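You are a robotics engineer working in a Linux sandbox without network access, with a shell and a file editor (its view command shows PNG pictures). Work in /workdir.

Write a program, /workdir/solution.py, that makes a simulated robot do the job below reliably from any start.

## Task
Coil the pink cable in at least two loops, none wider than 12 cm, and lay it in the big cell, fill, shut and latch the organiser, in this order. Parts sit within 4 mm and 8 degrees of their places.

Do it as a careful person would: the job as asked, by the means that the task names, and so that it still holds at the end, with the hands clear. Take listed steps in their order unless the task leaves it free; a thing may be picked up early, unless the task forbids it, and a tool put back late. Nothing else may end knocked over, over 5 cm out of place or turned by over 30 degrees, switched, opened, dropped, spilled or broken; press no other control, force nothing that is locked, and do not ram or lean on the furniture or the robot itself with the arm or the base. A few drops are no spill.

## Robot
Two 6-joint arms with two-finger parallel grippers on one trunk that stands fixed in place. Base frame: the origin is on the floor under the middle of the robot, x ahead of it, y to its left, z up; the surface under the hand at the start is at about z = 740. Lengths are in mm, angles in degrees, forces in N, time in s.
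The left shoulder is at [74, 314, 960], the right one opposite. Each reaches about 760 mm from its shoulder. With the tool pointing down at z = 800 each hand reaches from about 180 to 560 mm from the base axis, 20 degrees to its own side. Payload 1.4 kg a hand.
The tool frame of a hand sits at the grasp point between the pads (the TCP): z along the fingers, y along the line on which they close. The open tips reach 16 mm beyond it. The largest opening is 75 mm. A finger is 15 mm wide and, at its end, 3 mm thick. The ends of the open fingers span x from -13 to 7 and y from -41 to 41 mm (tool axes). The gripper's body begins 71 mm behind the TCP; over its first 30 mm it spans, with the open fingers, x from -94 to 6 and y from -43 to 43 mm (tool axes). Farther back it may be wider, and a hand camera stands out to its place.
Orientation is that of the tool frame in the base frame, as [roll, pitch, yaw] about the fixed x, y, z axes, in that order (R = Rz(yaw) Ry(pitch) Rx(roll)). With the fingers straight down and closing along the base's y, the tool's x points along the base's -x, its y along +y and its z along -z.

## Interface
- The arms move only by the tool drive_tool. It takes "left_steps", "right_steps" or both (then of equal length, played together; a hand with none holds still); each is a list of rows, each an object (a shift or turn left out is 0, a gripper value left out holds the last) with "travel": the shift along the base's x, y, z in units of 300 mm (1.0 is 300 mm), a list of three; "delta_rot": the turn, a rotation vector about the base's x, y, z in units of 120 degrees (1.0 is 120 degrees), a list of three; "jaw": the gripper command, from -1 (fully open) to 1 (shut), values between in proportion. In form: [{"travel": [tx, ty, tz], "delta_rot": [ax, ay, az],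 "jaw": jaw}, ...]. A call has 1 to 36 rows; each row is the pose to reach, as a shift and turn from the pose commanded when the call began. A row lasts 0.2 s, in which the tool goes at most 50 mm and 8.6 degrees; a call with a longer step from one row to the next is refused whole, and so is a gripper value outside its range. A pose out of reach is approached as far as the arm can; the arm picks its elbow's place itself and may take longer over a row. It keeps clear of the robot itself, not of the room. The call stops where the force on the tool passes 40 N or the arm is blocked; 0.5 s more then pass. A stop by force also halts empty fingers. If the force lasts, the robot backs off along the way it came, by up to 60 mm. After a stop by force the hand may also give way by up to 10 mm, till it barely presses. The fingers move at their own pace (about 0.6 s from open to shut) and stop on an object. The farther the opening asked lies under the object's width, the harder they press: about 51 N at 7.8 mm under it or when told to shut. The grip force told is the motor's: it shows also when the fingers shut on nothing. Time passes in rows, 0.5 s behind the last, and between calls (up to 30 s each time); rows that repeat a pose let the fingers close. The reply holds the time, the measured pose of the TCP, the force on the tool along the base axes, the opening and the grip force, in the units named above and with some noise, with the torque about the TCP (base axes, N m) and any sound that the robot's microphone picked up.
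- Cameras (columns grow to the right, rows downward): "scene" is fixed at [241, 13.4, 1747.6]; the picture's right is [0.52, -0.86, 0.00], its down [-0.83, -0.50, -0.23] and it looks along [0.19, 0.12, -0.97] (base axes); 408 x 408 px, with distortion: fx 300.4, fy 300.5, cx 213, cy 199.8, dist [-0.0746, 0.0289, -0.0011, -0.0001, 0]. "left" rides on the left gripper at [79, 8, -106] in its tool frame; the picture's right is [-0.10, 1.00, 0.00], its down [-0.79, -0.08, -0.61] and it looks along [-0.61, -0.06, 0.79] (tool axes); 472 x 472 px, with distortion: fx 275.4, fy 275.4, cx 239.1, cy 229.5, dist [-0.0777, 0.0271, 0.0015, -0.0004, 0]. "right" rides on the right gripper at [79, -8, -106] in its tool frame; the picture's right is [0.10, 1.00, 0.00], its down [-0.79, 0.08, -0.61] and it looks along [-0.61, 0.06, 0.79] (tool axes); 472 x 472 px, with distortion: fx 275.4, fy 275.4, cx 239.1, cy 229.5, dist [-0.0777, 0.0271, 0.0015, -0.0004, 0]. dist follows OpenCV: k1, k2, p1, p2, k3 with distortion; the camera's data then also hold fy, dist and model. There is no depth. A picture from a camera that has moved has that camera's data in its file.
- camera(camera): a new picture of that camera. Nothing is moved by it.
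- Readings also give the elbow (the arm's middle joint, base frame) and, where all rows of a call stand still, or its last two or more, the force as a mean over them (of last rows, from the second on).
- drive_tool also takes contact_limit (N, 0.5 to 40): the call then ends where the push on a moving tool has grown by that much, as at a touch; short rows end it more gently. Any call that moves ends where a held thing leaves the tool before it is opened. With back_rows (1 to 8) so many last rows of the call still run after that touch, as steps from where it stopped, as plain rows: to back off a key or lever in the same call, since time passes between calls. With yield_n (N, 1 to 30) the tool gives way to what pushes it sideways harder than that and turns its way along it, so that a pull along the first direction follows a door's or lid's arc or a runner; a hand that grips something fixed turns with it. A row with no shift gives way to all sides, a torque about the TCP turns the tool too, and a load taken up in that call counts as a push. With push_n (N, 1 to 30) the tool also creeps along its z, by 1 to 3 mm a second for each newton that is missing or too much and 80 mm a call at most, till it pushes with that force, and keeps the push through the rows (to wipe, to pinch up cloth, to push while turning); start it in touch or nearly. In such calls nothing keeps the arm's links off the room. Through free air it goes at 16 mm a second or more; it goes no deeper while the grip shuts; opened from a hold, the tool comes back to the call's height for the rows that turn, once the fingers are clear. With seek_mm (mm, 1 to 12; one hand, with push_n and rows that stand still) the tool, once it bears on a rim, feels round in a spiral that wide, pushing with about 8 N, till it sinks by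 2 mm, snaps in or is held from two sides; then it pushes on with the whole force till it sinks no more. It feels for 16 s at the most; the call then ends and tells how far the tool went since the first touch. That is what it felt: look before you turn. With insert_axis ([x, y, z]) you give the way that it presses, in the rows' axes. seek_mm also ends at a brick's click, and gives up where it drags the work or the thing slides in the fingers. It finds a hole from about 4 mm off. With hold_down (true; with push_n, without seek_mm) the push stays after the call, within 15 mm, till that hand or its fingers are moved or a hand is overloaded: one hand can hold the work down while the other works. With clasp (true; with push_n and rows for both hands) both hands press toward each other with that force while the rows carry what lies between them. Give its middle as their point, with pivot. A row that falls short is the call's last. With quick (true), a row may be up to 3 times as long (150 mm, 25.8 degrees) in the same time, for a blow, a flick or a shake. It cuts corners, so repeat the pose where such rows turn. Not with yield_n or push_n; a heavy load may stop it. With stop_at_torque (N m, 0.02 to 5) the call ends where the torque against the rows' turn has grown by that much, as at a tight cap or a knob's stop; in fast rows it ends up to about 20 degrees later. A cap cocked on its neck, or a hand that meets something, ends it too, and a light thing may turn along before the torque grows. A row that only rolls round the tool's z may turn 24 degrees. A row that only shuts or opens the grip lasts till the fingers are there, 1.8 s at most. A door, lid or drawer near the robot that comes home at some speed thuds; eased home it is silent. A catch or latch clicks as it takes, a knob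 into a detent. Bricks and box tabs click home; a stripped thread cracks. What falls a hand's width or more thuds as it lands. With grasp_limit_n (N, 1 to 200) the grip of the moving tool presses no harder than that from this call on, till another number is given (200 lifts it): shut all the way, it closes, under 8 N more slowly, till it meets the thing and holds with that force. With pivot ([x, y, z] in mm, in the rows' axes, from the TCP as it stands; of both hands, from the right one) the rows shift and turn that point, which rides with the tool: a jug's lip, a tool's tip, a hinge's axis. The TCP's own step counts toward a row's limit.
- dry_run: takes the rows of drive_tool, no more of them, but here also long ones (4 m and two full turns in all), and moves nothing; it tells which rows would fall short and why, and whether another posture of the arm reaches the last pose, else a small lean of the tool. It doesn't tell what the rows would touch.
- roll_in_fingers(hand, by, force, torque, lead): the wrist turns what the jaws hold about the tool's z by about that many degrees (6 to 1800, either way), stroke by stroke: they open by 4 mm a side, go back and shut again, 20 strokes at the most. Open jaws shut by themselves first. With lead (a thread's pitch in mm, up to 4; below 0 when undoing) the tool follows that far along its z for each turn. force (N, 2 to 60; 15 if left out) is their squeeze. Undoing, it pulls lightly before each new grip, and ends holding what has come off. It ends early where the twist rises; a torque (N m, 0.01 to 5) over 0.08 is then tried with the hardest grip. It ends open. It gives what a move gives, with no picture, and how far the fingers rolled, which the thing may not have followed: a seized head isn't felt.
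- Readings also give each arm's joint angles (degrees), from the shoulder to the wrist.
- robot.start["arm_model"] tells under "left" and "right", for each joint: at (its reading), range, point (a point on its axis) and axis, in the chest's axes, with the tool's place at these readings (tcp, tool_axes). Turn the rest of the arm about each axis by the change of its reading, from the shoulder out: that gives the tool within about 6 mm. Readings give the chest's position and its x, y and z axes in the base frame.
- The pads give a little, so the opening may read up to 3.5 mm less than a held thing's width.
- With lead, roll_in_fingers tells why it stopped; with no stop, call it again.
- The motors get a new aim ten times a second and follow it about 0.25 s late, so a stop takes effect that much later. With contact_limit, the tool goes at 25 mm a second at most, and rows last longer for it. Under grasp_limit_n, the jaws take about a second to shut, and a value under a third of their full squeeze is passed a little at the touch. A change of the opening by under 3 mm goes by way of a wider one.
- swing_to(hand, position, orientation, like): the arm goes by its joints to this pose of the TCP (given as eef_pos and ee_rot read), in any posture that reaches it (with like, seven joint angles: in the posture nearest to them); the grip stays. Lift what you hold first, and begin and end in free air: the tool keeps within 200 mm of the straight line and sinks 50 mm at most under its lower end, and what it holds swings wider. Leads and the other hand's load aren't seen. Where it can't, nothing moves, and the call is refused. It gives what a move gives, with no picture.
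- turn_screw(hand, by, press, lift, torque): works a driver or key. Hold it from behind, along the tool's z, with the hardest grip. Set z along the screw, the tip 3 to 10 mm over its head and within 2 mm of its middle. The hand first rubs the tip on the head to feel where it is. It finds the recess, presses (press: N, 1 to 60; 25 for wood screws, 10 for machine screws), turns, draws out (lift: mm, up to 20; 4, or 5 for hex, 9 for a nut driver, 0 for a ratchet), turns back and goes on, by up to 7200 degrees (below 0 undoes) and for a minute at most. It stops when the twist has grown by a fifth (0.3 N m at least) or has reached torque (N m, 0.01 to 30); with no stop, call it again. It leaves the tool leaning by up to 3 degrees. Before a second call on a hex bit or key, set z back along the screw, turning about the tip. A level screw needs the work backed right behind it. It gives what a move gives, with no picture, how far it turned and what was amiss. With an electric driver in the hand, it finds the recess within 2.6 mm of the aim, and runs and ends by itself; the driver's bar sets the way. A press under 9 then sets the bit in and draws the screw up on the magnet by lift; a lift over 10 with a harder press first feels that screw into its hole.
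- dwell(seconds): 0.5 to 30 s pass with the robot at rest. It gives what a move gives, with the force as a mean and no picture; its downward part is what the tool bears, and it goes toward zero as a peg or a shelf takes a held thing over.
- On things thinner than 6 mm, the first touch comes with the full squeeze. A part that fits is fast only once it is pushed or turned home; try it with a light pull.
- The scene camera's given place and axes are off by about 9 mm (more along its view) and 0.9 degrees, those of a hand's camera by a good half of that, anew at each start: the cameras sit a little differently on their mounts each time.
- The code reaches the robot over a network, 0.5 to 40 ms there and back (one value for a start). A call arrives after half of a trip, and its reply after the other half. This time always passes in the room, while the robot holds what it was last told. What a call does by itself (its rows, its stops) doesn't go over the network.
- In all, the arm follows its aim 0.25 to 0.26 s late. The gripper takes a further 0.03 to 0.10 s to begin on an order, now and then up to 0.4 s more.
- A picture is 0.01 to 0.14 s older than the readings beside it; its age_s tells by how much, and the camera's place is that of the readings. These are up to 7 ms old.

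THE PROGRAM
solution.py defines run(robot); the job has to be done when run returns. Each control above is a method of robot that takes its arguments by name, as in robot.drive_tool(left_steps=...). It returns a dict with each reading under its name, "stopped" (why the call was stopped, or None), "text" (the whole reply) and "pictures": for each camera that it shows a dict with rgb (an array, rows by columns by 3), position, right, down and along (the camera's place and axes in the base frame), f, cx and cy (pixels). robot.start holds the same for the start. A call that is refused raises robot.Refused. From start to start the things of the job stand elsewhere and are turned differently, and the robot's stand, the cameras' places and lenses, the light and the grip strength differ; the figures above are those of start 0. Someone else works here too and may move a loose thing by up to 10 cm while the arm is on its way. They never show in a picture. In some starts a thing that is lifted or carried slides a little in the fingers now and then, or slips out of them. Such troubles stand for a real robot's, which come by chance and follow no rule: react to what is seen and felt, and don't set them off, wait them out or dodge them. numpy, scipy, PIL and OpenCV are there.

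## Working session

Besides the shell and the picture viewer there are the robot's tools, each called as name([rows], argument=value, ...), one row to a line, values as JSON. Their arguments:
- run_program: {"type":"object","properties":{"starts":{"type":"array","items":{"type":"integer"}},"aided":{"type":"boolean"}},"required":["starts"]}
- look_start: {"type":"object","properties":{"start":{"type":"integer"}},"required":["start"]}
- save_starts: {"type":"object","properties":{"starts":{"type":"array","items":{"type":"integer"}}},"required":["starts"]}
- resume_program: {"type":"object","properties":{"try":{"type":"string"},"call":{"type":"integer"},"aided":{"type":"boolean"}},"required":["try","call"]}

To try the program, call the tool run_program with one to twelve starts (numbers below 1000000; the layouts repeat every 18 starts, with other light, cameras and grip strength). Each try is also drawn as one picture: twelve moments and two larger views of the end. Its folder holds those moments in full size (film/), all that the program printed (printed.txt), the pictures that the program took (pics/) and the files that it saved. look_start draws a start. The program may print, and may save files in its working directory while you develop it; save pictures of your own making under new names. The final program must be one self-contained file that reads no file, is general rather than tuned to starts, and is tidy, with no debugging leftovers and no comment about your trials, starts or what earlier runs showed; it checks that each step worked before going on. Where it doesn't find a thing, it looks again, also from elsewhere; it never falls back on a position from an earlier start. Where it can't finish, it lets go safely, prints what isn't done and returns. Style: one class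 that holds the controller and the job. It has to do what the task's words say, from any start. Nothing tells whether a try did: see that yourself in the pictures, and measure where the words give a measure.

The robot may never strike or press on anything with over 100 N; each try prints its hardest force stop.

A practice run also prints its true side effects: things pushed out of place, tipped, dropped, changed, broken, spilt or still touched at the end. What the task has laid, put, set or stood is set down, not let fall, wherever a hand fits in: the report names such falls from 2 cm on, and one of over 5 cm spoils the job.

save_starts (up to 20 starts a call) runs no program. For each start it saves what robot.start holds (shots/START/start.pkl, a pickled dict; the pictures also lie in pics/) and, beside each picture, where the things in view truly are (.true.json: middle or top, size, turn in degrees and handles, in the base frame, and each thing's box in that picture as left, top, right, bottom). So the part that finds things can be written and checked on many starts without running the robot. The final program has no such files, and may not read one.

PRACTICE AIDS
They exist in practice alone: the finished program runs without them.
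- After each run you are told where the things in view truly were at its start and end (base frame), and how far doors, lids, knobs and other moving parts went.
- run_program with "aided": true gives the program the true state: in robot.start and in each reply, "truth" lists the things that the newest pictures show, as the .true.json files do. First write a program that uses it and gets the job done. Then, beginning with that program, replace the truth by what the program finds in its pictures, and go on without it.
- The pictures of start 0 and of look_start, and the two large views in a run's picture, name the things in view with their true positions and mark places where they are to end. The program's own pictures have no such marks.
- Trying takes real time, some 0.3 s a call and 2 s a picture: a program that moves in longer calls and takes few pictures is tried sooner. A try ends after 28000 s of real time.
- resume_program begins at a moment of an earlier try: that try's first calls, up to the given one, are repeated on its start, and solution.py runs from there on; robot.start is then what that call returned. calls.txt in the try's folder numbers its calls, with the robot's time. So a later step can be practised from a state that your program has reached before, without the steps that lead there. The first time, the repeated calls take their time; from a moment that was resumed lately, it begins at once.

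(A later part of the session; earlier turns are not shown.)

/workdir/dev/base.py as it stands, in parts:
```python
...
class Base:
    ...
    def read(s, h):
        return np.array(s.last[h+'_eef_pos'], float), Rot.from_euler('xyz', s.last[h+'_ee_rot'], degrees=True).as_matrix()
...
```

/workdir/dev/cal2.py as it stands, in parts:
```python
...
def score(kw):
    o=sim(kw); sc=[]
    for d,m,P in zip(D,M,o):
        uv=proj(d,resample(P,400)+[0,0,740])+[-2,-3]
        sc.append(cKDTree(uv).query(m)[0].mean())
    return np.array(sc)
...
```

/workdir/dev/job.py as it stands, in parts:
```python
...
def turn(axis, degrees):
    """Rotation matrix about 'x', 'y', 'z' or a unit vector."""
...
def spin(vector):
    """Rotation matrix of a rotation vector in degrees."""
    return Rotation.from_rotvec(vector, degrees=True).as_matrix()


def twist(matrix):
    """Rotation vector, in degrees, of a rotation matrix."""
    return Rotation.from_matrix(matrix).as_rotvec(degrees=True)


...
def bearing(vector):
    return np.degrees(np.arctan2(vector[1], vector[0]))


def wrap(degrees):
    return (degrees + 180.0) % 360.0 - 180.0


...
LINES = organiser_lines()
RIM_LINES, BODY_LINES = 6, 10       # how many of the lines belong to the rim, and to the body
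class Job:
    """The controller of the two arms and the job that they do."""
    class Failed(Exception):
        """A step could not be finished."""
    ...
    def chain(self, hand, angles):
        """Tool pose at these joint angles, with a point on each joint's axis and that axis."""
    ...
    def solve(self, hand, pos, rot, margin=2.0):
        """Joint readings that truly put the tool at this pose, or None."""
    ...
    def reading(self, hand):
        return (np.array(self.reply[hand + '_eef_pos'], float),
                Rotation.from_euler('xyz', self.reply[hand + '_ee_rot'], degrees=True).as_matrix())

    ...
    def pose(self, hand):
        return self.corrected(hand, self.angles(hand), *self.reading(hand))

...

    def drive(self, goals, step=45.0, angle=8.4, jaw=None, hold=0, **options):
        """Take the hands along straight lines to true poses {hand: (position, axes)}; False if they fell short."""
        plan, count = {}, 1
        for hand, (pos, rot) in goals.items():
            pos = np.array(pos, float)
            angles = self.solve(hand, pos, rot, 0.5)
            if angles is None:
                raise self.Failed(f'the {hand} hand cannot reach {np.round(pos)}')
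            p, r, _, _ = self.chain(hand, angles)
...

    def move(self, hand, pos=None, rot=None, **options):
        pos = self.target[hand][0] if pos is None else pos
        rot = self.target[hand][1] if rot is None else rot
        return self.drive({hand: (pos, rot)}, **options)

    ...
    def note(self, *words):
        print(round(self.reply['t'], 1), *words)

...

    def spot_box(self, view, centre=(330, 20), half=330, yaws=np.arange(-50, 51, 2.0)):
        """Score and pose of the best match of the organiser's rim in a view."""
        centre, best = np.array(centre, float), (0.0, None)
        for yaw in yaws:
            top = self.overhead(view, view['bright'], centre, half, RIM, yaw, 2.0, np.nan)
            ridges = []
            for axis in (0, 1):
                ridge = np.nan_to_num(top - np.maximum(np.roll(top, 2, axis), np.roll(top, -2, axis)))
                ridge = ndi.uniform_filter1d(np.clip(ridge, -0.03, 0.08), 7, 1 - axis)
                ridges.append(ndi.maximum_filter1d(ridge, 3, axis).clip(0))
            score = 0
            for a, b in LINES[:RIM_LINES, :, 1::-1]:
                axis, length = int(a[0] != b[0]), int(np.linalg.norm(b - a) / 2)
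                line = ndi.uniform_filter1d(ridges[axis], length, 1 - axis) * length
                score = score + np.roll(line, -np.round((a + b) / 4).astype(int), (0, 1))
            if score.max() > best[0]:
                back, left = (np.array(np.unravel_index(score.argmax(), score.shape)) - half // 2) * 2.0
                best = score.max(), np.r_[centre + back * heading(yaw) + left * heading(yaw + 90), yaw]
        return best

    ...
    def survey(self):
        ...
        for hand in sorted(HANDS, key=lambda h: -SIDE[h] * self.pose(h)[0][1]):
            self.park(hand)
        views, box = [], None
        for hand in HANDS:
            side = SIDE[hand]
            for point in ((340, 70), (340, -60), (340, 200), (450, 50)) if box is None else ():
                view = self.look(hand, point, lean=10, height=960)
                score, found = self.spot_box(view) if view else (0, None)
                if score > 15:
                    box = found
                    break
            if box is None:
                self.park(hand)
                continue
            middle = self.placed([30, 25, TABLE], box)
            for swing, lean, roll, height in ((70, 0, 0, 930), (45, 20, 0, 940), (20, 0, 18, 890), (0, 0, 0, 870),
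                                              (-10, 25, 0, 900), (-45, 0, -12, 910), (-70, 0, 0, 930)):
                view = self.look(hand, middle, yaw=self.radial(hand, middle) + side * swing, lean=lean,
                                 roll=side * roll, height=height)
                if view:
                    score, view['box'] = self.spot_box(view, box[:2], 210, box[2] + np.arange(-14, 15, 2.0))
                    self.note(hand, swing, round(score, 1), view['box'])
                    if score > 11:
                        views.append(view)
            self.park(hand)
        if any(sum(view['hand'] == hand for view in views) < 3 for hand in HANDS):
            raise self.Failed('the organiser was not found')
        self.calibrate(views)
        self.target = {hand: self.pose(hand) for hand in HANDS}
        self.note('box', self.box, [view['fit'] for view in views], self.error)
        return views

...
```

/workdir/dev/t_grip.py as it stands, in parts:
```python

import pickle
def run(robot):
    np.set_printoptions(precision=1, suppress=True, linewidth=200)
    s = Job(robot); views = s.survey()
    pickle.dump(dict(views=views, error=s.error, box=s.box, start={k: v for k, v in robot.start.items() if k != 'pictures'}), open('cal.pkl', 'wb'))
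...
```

run_program(starts=[13,2,5], aided=true)

```text
start 13: the program crashed; ended at 33 s after 26 calls; force stops 0; side effects: none; picture: runs/014_start13/film.png
truly, at the start (base frame, mm): pink cable middle [277.0, -136.0, 742.0]; big cell top [363.0, 90.0, 742.0], turned -100.0 degrees; guest cable organiser middle [366.0, 123.0, 753.0], turned -100.0 degrees; strapped white cable middle [410.0, 183.0, 752.0], turned -100.0 degrees; strapped white cable middle [439.0, 411.0, 750.0], turned 117.0 degrees; small pink plug middle [364.0, -117.0, 743.0], turned -127.0 degrees; wide pink plug middle [401.0, -70.0, 744.0], turned -127.0 degrees; organiser lid middle [497.0, 101.0, 751.0], turned to 188.4 degrees (shut 0.0, open 200.0)
truly, at the end (base frame, mm): pink cable middle [277.0, -136.0, 742.0]; big cell top [363.0, 90.0, 742.0], turned -100.0 degrees; guest cable organiser middle [366.0, 123.0, 753.0], turned -100.0 degrees; strapped white cable middle [410.0, 183.0, 752.0], turned -100.0 degrees; strapped white cable middle [439.0, 411.0, 750.0], turned 117.0 degrees; organiser lid middle [497.0, 101.0, 751.0], turned to 188.4 degrees (shut 0.0, open 200.0); left organiser latch middle [578.0, 143.0, 743.0], turned to 88.0 degrees (shut 0.0, open 110.0); right organiser latch middle [560.0, 33.0, 743.0], turned to 88.0 degrees (shut 0.0, open 110.0); wide pink plug middle [401.0, -70.0, 744.0], turned -127.0 degrees; small pink plug middle [364.0, -117.0, 743.0], turned -127.0 degrees; leaflet middle [719.0, 193.0, 873.0], turned -75.0 degrees
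truly, parts that move: organiser lid turns from 0 (shut) to 200 (open) degrees: 188.4 at the start, 188.4 to 188.4 on the way, 188.4 at the end; right organiser latch turns from 0 (shut) to 110 (open) degrees: 88 at the start, 88 to 88 on the way, 88 at the end; left organiser latch turns from 0 (shut) to 110 (open) degrees: 88 at the start, 88 to 88 on the way, 88 at the end
8.7 left 70 24.6 [369.6  90.2  -6. ]
10.3 left 45 21.8 [371.1  86.1  -6. ]
12.1 left 20 23.0 [371.  86.  -8.]
13.7 left 0 22.5 [365.4  88.7  -6. ]
15.4 left -10 24.4 [367.8  92.4  -6. ]
17.5 left -45 22.6 [363.  101.3  -8. ]
19.2 left -70 25.5 [372.  94.  -6.]
21.1 short: None t: 21.1
left_eef_pos: [375.5, 181.4, 931.5]
left_ee_rot: [-179.2, 0.3, 36.5]
left_ft_force: [1.4, -1.3, 0.5]
left_torque: [-0.05, 0.03, 0.08]
left_grip_width: 74.9
left_grip_force: 0.1
left_joint angles: [27.4, 11.2, 0.0, 103.3, 66.3, 90.1, -116.1]
left_elbow:
24.1 short: None t: 24.1
left_eef_pos: [375.1, 182.0, 931.6]
left_ee_rot: [-179.6, 0.1, 36.6]
left_ft_force: [1.9, -1.6, 0.5]
left_torque: [-0.01, 0.0, 0.07]
left_grip_width: 74.9
left_grip_force: 0.1
left_joint angles: [27.3, 10.7, 0.0, 103.8, 65.9, 90.1, -116.1]
left_elbow: 
24.9 short: None t: 24.9
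left_eef_pos: [375.1, 181.9, 931.6]
left_ee_rot: [-179.5, 0.1, 36.6]
left_ft_force: [1.1, -0.7, -0.7]
left_torque: [0.05, 0.03, 0.07]
left_grip_width: 74.9
left_grip_force: 0.1
left_joint angles: [27.3, 10.7, 0.0, 103.8, 65.9, 90.1, -116.1]
left_elbow:
25.6 short: None t: 25.6
left_eef_pos: [375.1, 182.0, 931.6]
left_ee_rot: [-179.5, 0.1, 36.6]
left_ft_force: [-0.3, -1.3, 0.2]
left_torque: [-0.01, 0.0, 0.09]
left_grip_width: 74.9
left_grip_force: 0.0
left_joint angles: [27.3, 10.7, 0.0, 103.9, 65.9, 90.1, -116.1]
left_elbow:
26.6 short: None t: 26.6
left_eef_pos: [375.0, 182.3, 931.6]
left_ee_rot: [-179.5, 0.1, 36.6]
left_ft_force: [0.9, -0.9, -0.2]
left_torque: [-0.02, -0.03, 0.08]
left_grip_width: 74.9
left_grip_force: 0.1
left_joint angles: [27.3, 10.7, 0.0, 103.9, 65.9, 90.1, -116.1]
left_elbo
29.6 right -45 19.2 [492.4  73.   -8. ]
Traceback (most recent call last):
  File "solution.py", line 426, in run
    s = Job(robot); views = s.survey()
                            ~~~~~~~~^^
  File "solution.py", line 410, in survey
    raise self.Failed('the organiser was not found')
<run_path>.Job.Failed: the organiser was not found

start 2: the program crashed; ended at 36 s after 29 calls; force stops 0; side effects: none; picture: runs/014_start2/film.png
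truly, at the start (base frame, mm): pink cable middle [352.0, -336.0, 742.0]; big cell top [382.0, 11.0, 742.0], turned -81.0 degrees; guest cable organiser middle [375.0, 43.0, 753.0], turned -81.0 degrees; strapped white cable middle [397.0, 115.0, 752.0], turned -81.0 degrees; strapped white cable middle [335.0, 274.0, 750.0], turned -89.0 degrees; organiser lid middle [505.0, 65.0, 751.0], turned to 188.4 degrees (shut 0.0, open 200.0); wide pink plug middle [490.0, -249.0, 744.0], turned -68.0 degrees; small pink plug middle [512.0, -305.0, 743.0], turned -68.0 degrees; leaflet middle [709.0, -5.0, 873.0], turned -105.0 degrees
truly, at the end (base frame, mm): pink cable middle [352.0, -336.0, 742.0]; big cell top [382.0, 11.0, 742.0], turned -81.0 degrees; guest cable organiser middle [375.0, 43.0, 753.0], turned -81.0 degrees; strapped white cable middle [397.0, 115.0, 752.0], turned -81.0 degrees; strapped white cable middle [335.0, 274.0, 750.0], turned -89.0 degrees; organiser lid middle [505.0, 65.0, 751.0], turned to 188.4 degrees (shut 0.0, open 200.0); right organiser latch middle [587.0, 21.0, 743.0], turned to 88.0 degrees (shut 0.0, open 110.0); small pink plug middle [512.0, -305.0, 743.0], turned -68.0 degrees; leaflet middle [709.0, -5.0, 873.0], turned -105.0 degrees
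truly, parts that move: organiser lid turns from 0 (shut) to 200 (open) degrees: 188.4 at the start, 188.4 to 188.4 on the way, 188.4 at the end; left organiser latch turns from 0 (shut) to 110 (open) degrees: 88 at the start, 88 to 88 on the way, 88 at the end; right organiser latch turns from 0 (shut) to 110 (open) degrees: 88 at the start, 88 to 88 on the way, 88 at the end
 14. ]
10.9 left 45 27.8 [387.2   5.4  14. ]
12.6 left 20 24.7 [385.8   3.   14. ]
14.2 left 0 21.9 [385.8   3.   14. ]
15.9 left -10 23.3 [386.3   1.   14. ]
17.8 left -45 22.9 [380.9  -2.3  14. ]
19.5 left -70 28.8 [377.4   3.3  12. ]
21.4 short: None t: 21.4
left_eef_pos: [378.8, 120.4, 933.1]
left_ee_rot: [-179.7, 0.1, 27.2]
left_ft_force: [2.2, -1.3, 0.9]
left_torque: [-0.02, 0.02, 0.01]
left_grip_width: 75.0
left_grip_force: 0.0
left_joint angles: [35.5, 16.7, 0.0, 96.1, 67.6, 90.0, -117.3]
left_elbow: 
23.9 short: None t: 23.9
left_eef_pos: [379.0, 122.1, 932.8]
left_ee_rot: [-179.6, 0.2, 27.4]
left_ft_force: [1.1, -1.4, 0.8]
left_torque: [-0.02, 0.04, 0.04]
left_grip_width: 75.0
left_grip_force: 0.0
left_joint angles: [35.3, 16.7, 0.0, 96.1, 67.7, 90.0, -117.3]
left_elbow: 
24.7 short: None t: 24.7
left_eef_pos: [379.0, 122.1, 932.8]
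left_ee_rot: [-179.6, 0.2, 27.4]
left_ft_force: [2.8, -0.8, 0.1]
left_torque: [0.0, 0.02, 0.02]
left_grip_width: 75.0
left_grip_force: 0.0
left_joint angles: [35.3, 16.7, 0.0, 96.1, 67.7, 90.0, -117.3]
left_elbow: [1
25.4 short: None t: 25.4
left_eef_pos: [379.0, 122.1, 932.8]
left_ee_rot: [-179.6, 0.2, 27.4]
left_ft_force: [1.3, -1.9, 0.1]
left_torque: [-0.01, 0.02, 0.01]
left_grip_width: 75.0
left_grip_force: 0.1
left_joint angles: [35.3, 16.7, 0.0, 96.1, 67.7, 90.0, -117.3]
left_elbow: 
26.2 short: None t: 26.2
left_eef_pos: [379.0, 122.1, 932.8]
left_ee_rot: [-179.6, 0.2, 27.4]
left_ft_force: [1.6, -0.8, 0.2]
left_torque: [-0.06, 0.04, 0.02]
left_grip_width: 75.0
left_grip_force: 0.1
left_joint angles: [35.3, 16.7, 0.0, 96.1, 67.7, 90.0, -117.3]
left_elbow: 
27.1 short: None t: 27.1
left_eef_pos: [379.7, 123.6, 932.9]
left_ee_rot: [-179.6, 0.2, 27.7]
left_ft_force: [1.6, -1.7, 0.7]
left_torque: [-0.02, 0.09, 0.0]
left_grip_width: 75.0
left_grip_force: 0.1
left_joint angles: [35.0, 16.7, 0.0, 96.1, 67.6, 90.0, -117.3]
left_elbow: [
30.7 right -45 28.0 [386.1  13.3   6. ]
32.2 right -70 27.6 [387.1  19.5   8. ]
Traceback (most recent call last):
  File "solution.py", line 426, in run
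    s = Job(robot); views = s.survey()
                            ~~~~~~~~^^
  File "solution.py", line 410, in survey
    raise self.Failed('the organiser was not found')
<run_path>.Job.Failed: the organiser was not found

start 5: the program crashed; ended at 32 s after 27 calls; force stops 0; side effects: none; picture: runs/014_start5/film.png
truly, at the start (base frame, mm): pink cable middle [343.0, -236.0, 742.0]; big cell top [258.0, -6.0, 742.0], turned -67.0 degrees; guest cable organiser middle [243.0, 24.0, 753.0], turned -67.0 degrees; strapped white cable middle [248.0, 99.0, 752.0], turned -67.0 degrees; strapped white cable middle [244.0, 220.0, 750.0], turned -149.0 degrees; organiser lid middle [365.0, 75.0, 751.0], turned to 188.4 degrees (shut 0.0, open 200.0); small pink plug middle [509.0, -220.0, 743.0], turned -103.0 degrees; wide pink plug middle [523.0, -162.0, 744.0], turned -103.0 degrees; leaflet middle [679.0, 81.0, 873.0], turned -93.0 degrees
truly, at the end (base frame, mm): pink cable middle [343.0, -236.0, 742.0]; big cell top [258.0, -6.0, 742.0], turned -67.0 degrees; guest cable organiser middle [243.0, 24.0, 753.0], turned -67.0 degrees; strapped white cable middle [248.0, 99.0, 752.0], turned -67.0 degrees; strapped white cable middle [244.0, 220.0, 750.0], turned -149.0 degrees; organiser lid middle [365.0, 75.0, 751.0], turned to 188.4 degrees (shut 0.0, open 200.0); wide pink plug middle [523.0, -162.0, 744.0], turned -103.0 degrees; leaflet middle [679.0, 81.0, 873.0], turned -93.0 degrees
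truly, parts that move: organiser lid turns from 0 (shut) to 200 (open) degrees: 188.4 at the start, 188.4 to 188.4 on the way, 188.4 at the end; left organiser latch turns from 0 (shut) to 110 (open) degrees: 88 at the start, 88 to 88 on the way, 88 at the end; right organiser latch turns from 0 (shut) to 110 (open) degrees: 88 at the start, 88 to 88 on the way, 88 at the end
7.5, 64.5, 89.8, -117.5]
left_elbow: [
24.2 short: None t: 24.2
left_eef_pos: [271.0, 121.1, 932.4]
left_ee_rot: [-179.4, 0.3, 14.2]
left_ft_force: [0.9, -1.1, 1.6]
left_torque: [0.0, -0.01, 0.0]
left_grip_width: 74.8
left_grip_force: 0.1
left_joint angles: [48.5, -2.3, 0.0, 117.7, 65.3, 90.0, -117.4]
left_elbow: [
24.9 short: None t: 24.9
left_eef_pos: [271.1, 121.1, 932.3]
left_ee_rot: [-179.4, 0.3, 14.2]
left_ft_force: [0.1, -0.7, 0.4]
left_torque: [-0.08, -0.02, 0.03]
left_grip_width: 74.8
left_grip_force: 0.2
left_joint angles: [48.4, -2.3, 0.0, 117.7, 65.3, 90.0, -117.4]
left_elbow
25.6 short: None t: 25.6
left_eef_pos: [271.0, 121.1, 932.3]
left_ee_rot: [-179.4, 0.3, 14.2]
left_ft_force: [1.0, -1.2, 0.0]
left_torque: [-0.06, -0.01, 0.0]
left_grip_width: 74.8
left_grip_force: 0.0
left_joint angles: [48.4, -2.3, 0.0, 117.7, 65.3, 90.0, -117.4]
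left_elbow:
26.4 short: None t: 26.4
left_eef_pos: [271.0, 121.1, 932.3]
left_ee_rot: [-179.3, 0.3, 14.2]
left_ft_force: [0.5, -0.7, 0.5]
left_torque: [-0.09, -0.03, 0.02]
left_grip_width: 74.8
left_grip_force: 0.0
left_joint angles: [48.4, -2.3, 0.0, 117.7, 65.3, 90.0, -117.4]
left_elbow
27.1 short: None t: 27.1
left_eef_pos: [271.0, 121.2, 932.3]
left_ee_rot: [-179.3, 0.3, 14.2]
left_ft_force: [0.1, -0.1, 0.3]
left_torque: [-0.09, -0.09, -0.02]
left_grip_width: 74.8
left_grip_force: 0.0
left_joint angles: [48.4, -2.3, 0.0, 117.7, 65.3, 90.0, -117.4]
left_elbo
28.2 short: None t: 28.2
left_eef_pos: [270.8, 121.5, 932.2]
left_ee_rot: [-179.3, 0.3, 14.2]
left_ft_force: [0.7, -0.7, 1.1]
left_torque: [-0.09, 0.04, 0.02]
left_grip_width: 74.8
left_grip_force: 0.1
left_joint angles: [48.4, -2.3, 0.0, 117.7, 65.4, 90.0, -117.4]
left_elbow:
29.0 short: None t: 29.0
left_eef_pos: [270.8, 121.5, 932.2]
left_ee_rot: [-179.3, 0.3, 14.2]
left_ft_force: [0.7, 0.3, 0.3]
left_torque: [-0.04, 0.03, 0.02]
left_grip_width: 74.8
left_grip_force: 0.1
left_joint angles: [48.4, -2.3, 0.0, 117.7, 65.4, 90.1, -117.4]
left_elbow: 
Traceback (most recent call last):
  File "solution.py", line 426, in run
    s = Job(robot); views = s.survey()
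                            ~~~~~~~~^^
  File "solution.py", line 410, in survey
    raise self.Failed('the organiser was not found')
<run_path>.Job.Failed: the organiser was not found
```

```bash
cd /workdir; for s in 13 2 5; do echo "== $s"; grep -v "^ *$" runs/014_start$s/printed.txt | cut -c1-230; done
```

```text
== 13
8.7 left 70 24.6 [369.6  90.2  -6. ]
10.3 left 45 21.8 [371.1  86.1  -6. ]
12.1 left 20 23.0 [371.  86.  -8.]
13.7 left 0 22.5 [365.4  88.7  -6. ]
15.4 left -10 24.4 [367.8  92.4  -6. ]
17.5 left -45 22.6 [363.  101.3  -8. ]
19.2 left -70 25.5 [372.  94.  -6.]
21.1 short: None t: 21.1
left_eef_pos: [375.5, 181.4, 931.5]
left_ee_rot: [-179.2, 0.3, 36.5]
left_ft_force: [1.4, -1.3, 0.5]
left_torque: [-0.05, 0.03, 0.08]
left_grip_width: 74.9
left_grip_force: 0.1
left_joint angles: [27.4, 11.2, 0.0, 103.3, 66.3, 90.1, -116.1]
left_elbow:
24.1 short: None t: 24.1
left_eef_pos: [375.1, 182.0, 931.6]
left_ee_rot: [-179.6, 0.1, 36.6]
left_ft_force: [1.9, -1.6, 0.5]
left_torque: [-0.01, 0.0, 0.07]
left_grip_width: 74.9
left_grip_force: 0.1
left_joint angles: [27.3, 10.7, 0.0, 103.8, 65.9, 90.1, -116.1]
left_elbow: 
24.9 short: None t: 24.9
left_eef_pos: [375.1, 181.9, 931.6]
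left_ee_rot: [-179.5, 0.1, 36.6]
left_ft_force: [1.1, -0.7, -0.7]
left_torque: [0.05, 0.03, 0.07]
left_grip_width: 74.9
left_grip_force: 0.1
left_joint angles: [27.3, 10.7, 0.0, 103.8, 65.9, 90.1, -116.1]
left_elbow:
25.6 short: None t: 25.6
left_eef_pos: [375.1, 182.0, 931.6]
left_ee_rot: [-179.5, 0.1, 36.6]
left_ft_force: [-0.3, -1.3, 0.2]
left_torque: [-0.01, 0.0, 0.09]
left_grip_width: 74.9
left_grip_force: 0.0
left_joint angles: [27.3, 10.7, 0.0, 103.9, 65.9, 90.1, -116.1]
left_elbow:
26.6 short: None t: 26.6
left_eef_pos: [375.0, 182.3, 931.6]
left_ee_rot: [-179.5, 0.1, 36.6]
left_ft_force: [0.9, -0.9, -0.2]
left_torque: [-0.02, -0.03, 0.08]
left_grip_width: 74.9
left_grip_force: 0.1
left_joint angles: [27.3, 10.7, 0.0, 103.9, 65.9, 90.1, -116.1]
left_elbo
29.6 right -45 19.2 [492.4  73.   -8. ]
Traceback (most recent call last):
  File "solution.py", line 426, in run
    s = Job(robot); views = s.survey()
                            ~~~~~~~~^^
  File "solution.py", line 410, in survey
    raise self.Failed('the organiser was not found')
<run_path>.Job.Failed: the organiser was not found
== 2
9.2 left 70 26.8 [386.7   7.4  14. ]
10.9 left 45 27.8 [387.2   5.4  14. ]
12.6 left 20 24.7 [385.8   3.   14. ]
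14.2 left 0 21.9 [385.8   3.   14. ]
15.9 left -10 23.3 [386.3   1.   14. ]
17.8 left -45 22.9 [380.9  -2.3  14. ]
19.5 left -70 28.8 [377.4   3.3  12. ]
21.4 short: None t: 21.4
left_eef_pos: [378.8, 120.4, 933.1]
left_ee_rot: [-179.7, 0.1, 27.2]
left_ft_force: [2.2, -1.3, 0.9]
left_torque: [-0.02, 0.02, 0.01]
left_grip_width: 75.0
left_grip_force: 0.0
left_joint angles: [35.5, 16.7, 0.0, 96.1, 67.6, 90.0, -117.3]
left_elbow: 
23.9 short: None t: 23.9
left_eef_pos: [379.0, 122.1, 932.8]
left_ee_rot: [-179.6, 0.2, 27.4]
left_ft_force: [1.1, -1.4, 0.8]
left_torque: [-0.02, 0.04, 0.04]
left_grip_width: 75.0
left_grip_force: 0.0
left_joint angles: [35.3, 16.7, 0.0, 96.1, 67.7, 90.0, -117.3]
left_elbow: 
24.7 short: None t: 24.7
left_eef_pos: [379.0, 122.1, 932.8]
left_ee_rot: [-179.6, 0.2, 27.4]
left_ft_force: [2.8, -0.8, 0.1]
left_torque: [0.0, 0.02, 0.02]
left_grip_width: 75.0
left_grip_force: 0.0
left_joint angles: [35.3, 16.7, 0.0, 96.1, 67.7, 90.0, -117.3]
left_elbow: [1
25.4 short: None t: 25.4
left_eef_pos: [379.0, 122.1, 932.8]
left_ee_rot: [-179.6, 0.2, 27.4]
left_ft_force: [1.3, -1.9, 0.1]
left_torque: [-0.01, 0.02, 0.01]
left_grip_width: 75.0
left_grip_force: 0.1
left_joint angles: [35.3, 16.7, 0.0, 96.1, 67.7, 90.0, -117.3]
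left_elbow: 
26.2 short: None t: 26.2
left_eef_pos: [379.0, 122.1, 932.8]
left_ee_rot: [-179.6, 0.2, 27.4]
left_ft_force: [1.6, -0.8, 0.2]
left_torque: [-0.06, 0.04, 0.02]
left_grip_width: 75.0
left_grip_force: 0.1
left_joint angles: [35.3, 16.7, 0.0, 96.1, 67.7, 90.0, -117.3]
left_elbow: 
27.1 short: None t: 27.1
left_eef_pos: [379.7, 123.6, 932.9]
left_ee_rot: [-179.6, 0.2, 27.7]
left_ft_force: [1.6, -1.7, 0.7]
left_torque: [-0.02, 0.09, 0.0]
left_grip_width: 75.0
left_grip_force: 0.1
left_joint angles: [35.0, 16.7, 0.0, 96.1, 67.6, 90.0, -117.3]
left_elbow: [
30.7 right -45 28.0 [386.1  13.3   6. ]
32.2 right -70 27.6 [387.1  19.5   8. ]
Traceback (most recent call last):
  File "solution.py", line 426, in run
    s = Job(robot); views = s.survey()
                            ~~~~~~~~^^
  File "solution.py", line 410, in survey
    raise self.Failed('the organiser was not found')
<run_path>.Job.Failed: the organiser was not found
== 5
9.0 left 70 26.6 [254.7  -1.9  24. ]
10.7 left 45 17.2 [346.7  37.5  22. ]
12.5 left 20 23.4 [258.4  -0.3  22. ]
14.2 left 0 23.2 [260.8  -5.7  24. ]
15.9 left -10 23.7 [255.4  -3.7  22. ]
17.9 left -45 28.6 [251.1  -3.5  24. ]
19.6 left -70 29.1 [253.7  -4.5  24. ]
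21.4 short: None t: 21.4
left_eef_pos: [272.9, 116.7, 932.8]
left_ee_rot: [179.8, 0.1, 13.9]
left_ft_force: [0.7, -1.2, 0.3]
left_torque: [-0.01, 0.02, 0.0]
left_grip_width: 75.0
left_grip_force: 0.0
left_joint angles: [48.6, -2.1, 0.0, 117.5, 64.5, 89.8, -117.5]
left_elbow: [
24.2 short: None t: 24.2
left_eef_pos: [271.0, 121.1, 932.4]
left_ee_rot: [-179.4, 0.3, 14.2]
left_ft_force: [0.9, -1.1, 1.6]
left_torque: [0.0, -0.01, 0.0]
left_grip_width: 74.8
left_grip_force: 0.1
left_joint angles: [48.5, -2.3, 0.0, 117.7, 65.3, 90.0, -117.4]
left_elbow: [
24.9 short: None t: 24.9
left_eef_pos: [271.1, 121.1, 932.3]
left_ee_rot: [-179.4, 0.3, 14.2]
left_ft_force: [0.1, -0.7, 0.4]
left_torque: [-0.08, -0.02, 0.03]
left_grip_width: 74.8
left_grip_force: 0.2
left_joint angles: [48.4, -2.3, 0.0, 117.7, 65.3, 90.0, -117.4]
left_elbow
25.6 short: None t: 25.6
left_eef_pos: [271.0, 121.1, 932.3]
left_ee_rot: [-179.4, 0.3, 14.2]
left_ft_force: [1.0, -1.2, 0.0]
left_torque: [-0.06, -0.01, 0.0]
left_grip_width: 74.8
left_grip_force: 0.0
left_joint angles: [48.4, -2.3, 0.0, 117.7, 65.3, 90.0, -117.4]
left_elbow:
26.4 short: None t: 26.4
left_eef_pos: [271.0, 121.1, 932.3]
left_ee_rot: [-179.3, 0.3, 14.2]
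left_ft_force: [0.5, -0.7, 0.5]
left_torque: [-0.09, -0.03, 0.02]
left_grip_width: 74.8
left_grip_force: 0.0
left_joint angles: [48.4, -2.3, 0.0, 117.7, 65.3, 90.0, -117.4]
left_elbow
27.1 short: None t: 27.1
left_eef_pos: [271.0, 121.2, 932.3]
left_ee_rot: [-179.3, 0.3, 14.2]
left_ft_force: [0.1, -0.1, 0.3]
left_torque: [-0.09, -0.09, -0.02]
left_grip_width: 74.8
left_grip_force: 0.0
left_joint angles: [48.4, -2.3, 0.0, 117.7, 65.3, 90.0, -117.4]
left_elbo
28.2 short: None t: 28.2
left_eef_pos: [270.8, 121.5, 932.2]
left_ee_rot: [-179.3, 0.3, 14.2]
left_ft_force: [0.7, -0.7, 1.1]
left_torque: [-0.09, 0.04, 0.02]
left_grip_width: 74.8
left_grip_force: 0.1
left_joint angles: [48.4, -2.3, 0.0, 117.7, 65.4, 90.0, -117.4]
left_elbow:
29.0 short: None t: 29.0
left_eef_pos: [270.8, 121.5, 932.2]
left_ee_rot: [-179.3, 0.3, 14.2]
left_ft_force: [0.7, 0.3, 0.3]
left_torque: [-0.04, 0.03, 0.02]
left_grip_width: 74.8
left_grip_force: 0.1
left_joint angles: [48.4, -2.3, 0.0, 117.7, 65.4, 90.1, -117.4]
left_elbow: 
Traceback (most recent call last):
  File "solution.py", line 426, in run
    s = Job(robot); views = s.survey()
                            ~~~~~~~~^^
  File "solution.py", line 410, in survey
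    raise self.Failed('the organiser was not found')
<run_path>.Job.Failed: the organiser was not found
```

```bash
cd /workdir; python - <<'E'
import re
s=open('dev/job.py').read()
a=s.index("    def drive(self"); b=s.index("    def move(self")
s=s[:a]+'''    def swivel(self, hand, angles):
        """How far the first and the last joint together turn a hand about the vertical."""
        signs = np.sign(self.arm[hand]['axes'][:, 2])
        return angles[0] * signs[0] + angles[5] * signs[5]

    def path(self, hand, pos, rot):
        """Length, turn and course of the commanded pose on the straight way to a true pose."""
        angles = self.solve(hand, pos, rot, 0.5)
        if angles is None:
            raise self.Failed(f'the {hand} hand cannot reach {np.round(pos)}')
        p0, r0 = self.command[hand]
        p1, r1, _, _ = self.chain(hand, angles)
        total = r1 @ r0.T
        yaw = bearing([total[0, 0] + total[1, 1], total[1, 0] - total[0, 1]])
        wanted = self.swivel(hand, angles) - self.swivel(hand, self.angles(hand))
        yaw = wanted + wrap(yaw - wanted)       # the way round that the wrist's range allows
        tilt = twist(turn('z', -yaw) @ total)
        return (np.linalg.norm(p1 - p0), np.hypot(abs(yaw) + abs(tilt[2]), np.linalg.norm(tilt[:2])),
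                lambda share: (p0 + (p1 - p0) * share, turn('z', yaw * share) @ spin(tilt * share) @ r0))

    def drive(self, goals, step=45.0, angle=8.3, jaw=None, hold=0, **options):
        """Take the hands along straight lines to true poses {hand: (position, axes)}; False if they fell short."""
        goals = {hand: (np.array(pos, float), rot) for hand, (pos, rot) in goals.items()}
        paths = {hand: self.path(hand, *goal) for hand, goal in goals.items()}
        self.target.update(goals)
        count = int(np.ceil(max(max(length / step, swing / angle, 1) for length, swing, _ in paths.values())))
        shares = np.r_[np.arange(1, count + 1), np.full(hold, count)] / count
        for part in np.array_split(shares, (len(shares) + 19) // 20):
            rows = {}
            for hand, (_, _, course) in paths.items():
                p0, r0 = self.command[hand]
                steps = [dict(travel=list((p - p0) / 300), delta_rot=list(twist(r @ r0.T) / 120))
                         for p, r in map(course, part)]
                if jaw is not None:
                    steps[0]['jaw'] = float(np.clip(1 - jaw / 37.5, -1, 1))
                rows[hand + '_steps'], self.command[hand] = steps, course(part[-1])
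            self.reply = self.robot.drive_tool(**rows, **options)
            behind = max(np.linalg.norm(self.reading(hand)[0] - self.command[hand][0]) for hand in paths)
            if self.reply['stopped'] or 'out of reach' in self.reply['text'] or behind > 35:
                self.note('short:', round(behind), [l for l in self.reply['text'].split('\\n') if not l.startswith(('left_', 'right_', 'chest', 't:'))])
                for hand in paths:
                    self.command[hand], self.target[hand] = self.reading(hand), self.pose(hand)
                return False
        return True

'''+s[b:]
s=s.replace("""        print(round(self.reply['t'], 1), *words)""","""        print(round(self.reply['t'], 1), *words, file=open('log.txt', 'a'))""")
s=s.replace("def spot_box(self, view, centre=(330, 20), half=330, yaws=np.arange(-50, 51, 2.0)):","def spot_box(self, view, centre=(330, 20), radius=190, yaws=np.arange(-50, 51, 2.0)):")
s=s.replace("centre, best = np.array(centre, float), (0.0, None)","centre, best, half = np.array(centre, float), (0.0, None), radius + 150")
s=s.replace("""            for a, b in LINES[:RIM_LINES, :, 1::-1]:""","""            for (a, b), weight in zip(LINES[:RIM_LINES, :, 1::-1], (1, 1, 1, 1, 2, 2)):""")
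s=s.replace("1 - axis) * length\n","1 - axis) * length * weight\n")
s=s.replace("""            if score.max() > best[0]:
                back, left = (np.array(np.unravel_index(score.argmax(), score.shape)) - half // 2) * 2.0""","""            score = score[75:-75, 75:-75]
            if score.max() > best[0]:
                back, left = (np.array(np.unravel_index(score.argmax(), score.shape)) - radius // 2) * 2.0""")
s=s.replace("self.spot_box(view, box[:2], 210,","self.spot_box(view, box[:2], 60,").replace("if score > 15:","if score > 20:").replace("if score > 11:","if score > 14:")
s=s.replace("self.note(hand, swing, round(score, 1), view['box'])","view['score'] = round(score)")
s=s.replace("[view['fit'] for view in views], self.error)","[(view['score'], view['fit']) for view in views], *self.error.values())")
open('dev/job.py','w').write(s)
t=open('dev/t_grip.py').read()
t=t.replace("import pickle\ndef run(robot):\n    np.set_printoptions(precision=1, suppress=True, linewidth=200)\n    s = Job(robot); views","def test(s, robot):\n    views").replace("print(","s.note(").replace("    s.note(' '*1500)\n","").replace("; s.note(s.reply['text'][:0])","")
open('dev/t_grip.py','w').write(t)
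open('dev/hook.py','w').write('''

import pickle, traceback
def run(robot):
    np.set_printoptions(precision=1, suppress=True, linewidth=200, legacy='1.25')
    s = Job(robot)
    try: test(s, robot)
    except Exception: s.note(traceback.format_exc()[-900:]); print('EXC')
''')
open('dev/mk.sh','w').write('cd /workdir; cat dev/job.py dev/$1.py dev/hook.py > solution.py; python -m py_compile solution.py\n')
E
sh dev/mk.sh t_grip
```

```text
(no output)
```

run_program(starts=[13,2], aided=true)

```text
start 13: the program ran to its end; ended at 120 s after 106 calls; force stops 1, the hardest at 40 N; side effects: none; picture: runs/015_start13/film.png
truly, at the start (base frame, mm): pink cable middle [277.0, -136.0, 742.0]; big cell top [363.0, 90.0, 742.0], turned -100.0 degrees; guest cable organiser middle [366.0, 123.0, 753.0], turned -100.0 degrees; strapped white cable middle [410.0, 183.0, 752.0], turned -100.0 degrees; strapped white cable middle [439.0, 411.0, 750.0], turned 117.0 degrees; small pink plug middle [364.0, -117.0, 743.0], turned -127.0 degrees; wide pink plug middle [401.0, -70.0, 744.0], turned -127.0 degrees; organiser lid middle [497.0, 101.0, 751.0], turned to 188.4 degrees (shut 0.0, open 200.0)
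truly, at the end (base frame, mm): pink cable middle [287.0, -143.0, 742.0]; big cell top [363.0, 90.0, 742.0], turned -100.0 degrees; guest cable organiser middle [366.0, 123.0, 753.0], turned -100.0 degrees; strapped white cable middle [410.0, 183.0, 752.0], turned -100.0 degrees; strapped white cable middle [439.0, 411.0, 750.0], turned 117.0 degrees; small pink plug middle [383.0, -125.0, 743.0], turned -111.0 degrees; wide pink plug middle [401.0, -70.0, 744.0], turned -127.0 degrees; right organiser latch middle [560.0, 33.0, 743.0], turned to 88.0 degrees (shut 0.0, open 110.0); organiser lid middle [497.0, 101.0, 751.0], turned to 188.4 degrees (shut 0.0, open 200.0); left organiser latch middle [578.0, 143.0, 743.0], turned to 88.0 degrees (shut 0.0, open 110.0)
truly, parts that move: organiser lid turns from 0 (shut) to 200 (open) degrees: 188.4 at the start, 188.4 to 188.4 on the way, 188.4 at the end; right organiser latch turns from 0 (shut) to 110 (open) degrees: 88 at the start, 88 to 88 on the way, 88 at the end; left organiser latch turns from 0 (shut) to 110 (open) degrees: 88 at the start, 88 to 88 on the way, 88 at the end

start 2: the program ran to its end; ended at 115 s after 110 calls; force stops 1, the hardest at 40 N; side effects: none; picture: runs/015_start2/film.png
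truly, at the start (base frame, mm): pink cable middle [352.0, -336.0, 742.0]; big cell top [382.0, 11.0, 742.0], turned -81.0 degrees; guest cable organiser middle [375.0, 43.0, 753.0], turned -81.0 degrees; strapped white cable middle [397.0, 115.0, 752.0], turned -81.0 degrees; strapped white cable middle [335.0, 274.0, 750.0], turned -89.0 degrees; organiser lid middle [505.0, 65.0, 751.0], turned to 188.4 degrees (shut 0.0, open 200.0); wide pink plug middle [490.0, -249.0, 744.0], turned -68.0 degrees; small pink plug middle [512.0, -305.0, 743.0], turned -68.0 degrees; leaflet middle [709.0, -5.0, 873.0], turned -105.0 degrees
truly, at the end (base frame, mm): pink cable middle [344.0, -335.0, 742.0]; big cell top [382.0, 11.0, 742.0], turned -81.0 degrees; guest cable organiser middle [375.0, 43.0, 753.0], turned -81.0 degrees; strapped white cable middle [397.0, 115.0, 752.0], turned -81.0 degrees; small pink plug middle [510.0, -311.0, 743.0], turned -70.0 degrees; wide pink plug middle [490.0, -249.0, 744.0], turned -68.0 degrees
truly, parts that move: organiser lid turns from 0 (shut) to 200 (open) degrees: 188.4 at the start, 188.4 to 188.4 on the way, 188.4 at the end; left organiser latch turns from 0 (shut) to 110 (open) degrees: 88 at the start, 88 to 88 on the way, 88 at the end; right organiser latch turns from 0 (shut) to 110 (open) degrees: 88 at the start, 88 to 88 on the way, 88 at the end
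```

```bash
cd /workdir; for s in 13 2; do echo "== $s"; cut -c1-420 runs/015_start$s/log.txt | head -45; done
```

```text
== 13
36.6 box [356.2  91.6  -9.4] [(31, 494), (28, 349), (30, 430), (28, 483), (29, 366), (29, 320), (33, 304), (23, 424), (20, 391), (25, 493), (20, 500), (21, 411)] [-1.4 -0.3  1.2  0.4 -2.7 -3.9 -4.   0.5  3.6  0.2 -0.5  0.1] [-1.1  0.2  1.6  1.6 -2.   1.5 -0.8 -2.1 -4.   0.3  0.3  0.2]
36.6 true [363.0, 90.0, 742.0] -10.0
42.2 0 25 753 0 [ 307.  -296.2] 38.119585912688876
42.2     down [  1.9   0.5 755.8] [ 0.  -0.4 -0.1] [-0.5, 0.3, 1.3] 25.5
43.1     shut [  1.2   0.4 755.6] [-0.2 -0.2 -0.1] [0.2, -0.4, 4.1] 0.0
43.9     up [ -5.    0.2 772.4] [-0.2  0.7  0. ] [0.8, 0.2, -1.8] 0.0
51.2 1 25 750 0 [ 320.3 -291.2] 48.23220225178261
51.2     down [  3.4   2.1 752.4] [ 0.  -0.5 -0.1] [-0.3, 0.7, 3.3] 25.5
52.2     shut [  1.    2.8 752.2] [ 0.3 -0.  -0.2] [0.1, -0.4, 2.5] 1.5
52.9     up [ -3.5   1.4 769.9] [ 0.1  1.3 -0.1] [1.3, 0.7, -1.6] 1.5
60.2 2 25 756 0 [ 326.8 -288.1] 46.333496819913194
60.2     down [  2.9   0.9 758.2] [-0.  -0.6 -0.1] [0.7, 0.5, 0.2] 25.1
61.2     shut [  2.1   0.7 757.2] [-0.  -0.5 -0.1] [-0.7, 0.1, 0.6] 0.0
61.9     up [ -5.4  -0.4 769.1] [-0.2  1.1 -0.1] [0.4, -0.2, -0.4] 0.0
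69.6 3 50 753 0 [ 350.8 -285.9] 56.76051707592353
69.6     down [  3.4   1.1 755.6] [ 0.1 -0.5  0.1] [-0.4, 0.4, 0.6] 50.5
70.8     shut [  3.3   0.7 754.9] [ 0.2 -0.4  0.1] [0.4, 0.6, 3.1] 0.0
71.7     up [ -3.8   0.3 769.6] [-0.2  1.   0.3] [1.6, -0.4, -1.8] 0.0
79.2 4 50 757 2 [ 337.2 -283. ] 48.25066187407873
79.2     down [  1.9   1.1 760.5] [ 0.1 -0.4  0.1] [-0.3, 1.2, 1.0] 49.8
80.4     push [  0.7   0.7 756. ] [ 0.1 -0.   0.1] [0.2, 0.5, 1.5] 49.8
83.5     shut [  1.6  -0.1 754.9] [-0.1 -0.5  0.2] [-1.9, 0.9, 3.9] 0.0
84.3     up [ -6.8  -1.7 765.7] [-0.2  1.3  0. ] [0.4, 0.2, -2.0] 0.0
92.3 5 25 757 2 [ 359.2 -258.3] 67.26459642932707
92.3     down [  1.6   2.1 755. ] [ 0.4 -0.1 -0.1] [0.3, 0.1, 0.4] 24.3
93.5     push [  0.9   1.8 751.9] [ 0.4  0.1 -0.1] [-0.1, 0.1, 3.5] 24.3
95.8     shut [  0.7   1.8 751.7] [ 0.4  0.1 -0.2] [-0.6, 1.3, 4.7] 1.1
96.6     up [ -4.2  -0.4 764.7] [ 0.1  1.  -0.1] [0.9, 0.9, -2.1] 1.1
105.3 short: 4 ["right joints allow a turn about the tool's z of: [180.0, -60.0]", 'stops so far: 1, the hardest at 40 N', 'stopped in row 4 (right hand): the force on the tool passed its limit at 40 N (the readings are from after the stop); the commanded pose is now the measured one']
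105.3 6 50 750 0 [ 351. -249.] 69.35053039867432
105.3     down [  1.4   2.2 752.7] [-0.1 -0.2 -0.1] [-0.2, 0.1, 1.0] 50.2
106.5     shut [  0.9   2.1 752.7] [-0.1 -0.1 -0.1] [-0.4, -0.2, -0.4] 1.5
107.2     up [ -4.    0.6 770.1] [-0.2  0.6  0. ] [1.2, 0.9, -1.3] 1.5
115.9 7 25 745 0 [ 359.1 -250.3] 70.91822742829959
115.9     down [  2.8   1.6 751.9] [ 0.3 -0.5 -0.2] [-0.3, 0.3, 6.5] 25.1
116.9     shut [  0.9   2.3 751.7] [ 0.6  0.1 -0.3] [-0.9, 1.2, 5.7] 1.5
117.6     up [ -6.6  -0.4 769.6] [ 0.1  1.6 -0.3] [0.0, 0.2, -0.6] 1.1
== 2
40.4 box [375.5   6.9   9. ] [(33, 479), (35, 417), (31, 448), (28, 502), (29, 382), (29, 499), (34, 467), (29, 453), (33, 338), (31, 390), (28, 481), (28, 364), (34, 475), (33, 409)] [ 1.  -0.4  0.8 -0.3  0.7 -2.8  3.6 -2.8  1.4 -0.8 -0.   0.2] [-0.  -0.5  0.4  1.6  1.2 -2.2 -6.6  5.7  4.5  0.2 -0.  -0.3]
40.4 true [382.0, 11.0, 742.0] 9.0
45.3 0 25 753 0 [ 311.7 -483.9] -23.210132773199533
45.3     down [  2.4   0.2 759.3] [-0.6 -0.6 -0.2] [-0.1, 0.9, 3.8] 24.5
46.3     shut [  1.5  -1.9 759.1] [-0.8 -0.5 -0.2] [-0.3, -1.6, 2.3] 1.3
47.0     up [ -6.2   3.6 771.2] [ 0.5  1.3 -0.2] [1.3, -1.1, -2.5] 1.3
54.1 1 25 750 0 [ 319.7 -491.1] -12.988817898115997
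54.1     down [ -0.1  -0.7 758.9] [-0.5 -0.3 -0. ] [-0.8, 1.5, 7.0] 25.1
55.0     shut [  0.5  -2.4 759. ] [-0.8 -0.5 -0. ] [0.9, 1.4, 7.2] 1.4
55.8     up [ -8.3   3.  767.3] [ 0.5  1.4 -0.1] [0.5, 0.2, -1.4] 1.4
62.6 2 25 756 0 [ 330.  -491.6] -3.3383522549943763
62.6     down [  2.1  -1.5 762.3] [-0.5 -0.6  0.1] [-0.4, 0.1, 0.5] 25.3
63.5     shut [  1.6  -0.8 761.4] [-0.5 -0.6  0.1] [-0.6, -0.1, 1.3] 2.2
64.3     up [ -6.6   3.3 769.6] [ 0.6  1.1 -0. ] [1.9, -0.2, -0.8] 2.2
71.4 3 50 753 0 [ 341.  -506.2] 2.940174908713729
71.4     down [  1.1  -0.2 759.6] [-0.5 -0.4 -0.3] [-0.7, 0.9, 3.2] 49.8
72.3     shut [  1.9  -1.1 759.3] [-0.5 -0.4 -0.2] [-0.5, 0.0, 3.2] 1.0
73.0     up [ -6.6   4.5 767.9] [ 0.8  1.6 -0.1] [0.1, -1.0, -1.5] 1.0
80.1 4 50 757 2 [ 347.1 -488.9] 9.723345926087006
80.1     down [  3.9  -3.9 762.8] [-0.4 -0.6 -0.2] [0.1, 0.8, 1.6] 49.9
81.2     push [  3.8  -3.6 759.4] [-0.3 -0.5 -0.1] [0.1, 0.9, 3.0] 49.9
83.2     shut [  4.1  -4.5 759.3] [-0.4 -0.7 -0.2] [-0.9, 0.8, 2.5] 1.3
83.9     up [ -5.5   3.2 762. ] [ 0.8  1.3 -0. ] [-1.1, 0.5, -0.3] 1.3
90.8 short: 4 ["right joints allow a turn about the tool's z of: [160.0, -80.0]", 'stops so far: 1, the hardest at 40 N', 'stopped in row 3 (right hand): the force on the tool passed its limit at 40 N (the readings are from after the stop); the commanded pose is now the measured one']
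90.8 5 25 757 2 [ 360.1 -488.1] 14.79740768675758
90.8     down [ -2.2   1.4 759.8] [ 0.   0.2 -0. ] [-0.5, 0.2, 1.5] 24.8
91.9     push [ -2.1   1.3 759.4] [ 0.   0.2 -0. ] [-0.3, 0.4, 3.3] 24.8
94.2     shut [ -0.5  -0.5 759.3] [-0.5 -0.2  0.1] [0.6, -0.6, 4.3] 1.0
95.0     up [ -6.5   2.3 763.6] [0.5 1.6 0. ] [-1.5, 2.0, -0.2] 1.0
102.0 6 50 750 0 [ 365.  -467.2] 18.37034157065692
102.0     down [ -3.3   3.5 761.3] [ 0.5  0.8 -0.4] [-3.1, 3.3, 12.1] 49.8
103.2     shut [  4.6 -14.1 761.1] [-3.4 -0.7 -0.5] [-0.2, -1.5, 10.0] 0.0
103.9     up [ -3.5   0.1 764. ] [ 0.1  1.3 -0.1] [1.4, -1.3, -2.0] 0.0
111.0 7 25 745 0 [ 380.4 -478.7] 19.681501764450672
111.0     down [ -2.1   2.6 758.3] [ 0.4  0.5 -0.1] [-2.9, 3.2, 9.7] 24.6
111.9     shut [ -0.    0.6 758. ] [-0.5  0.3 -0.2] [-1.9, 2.1, 10.8] 1.0
112.6     up [ -6.1   4.1 761.1] [ 0.3  1.7 -0.2] [1.2, -0.3, -1.4] 0.8
```

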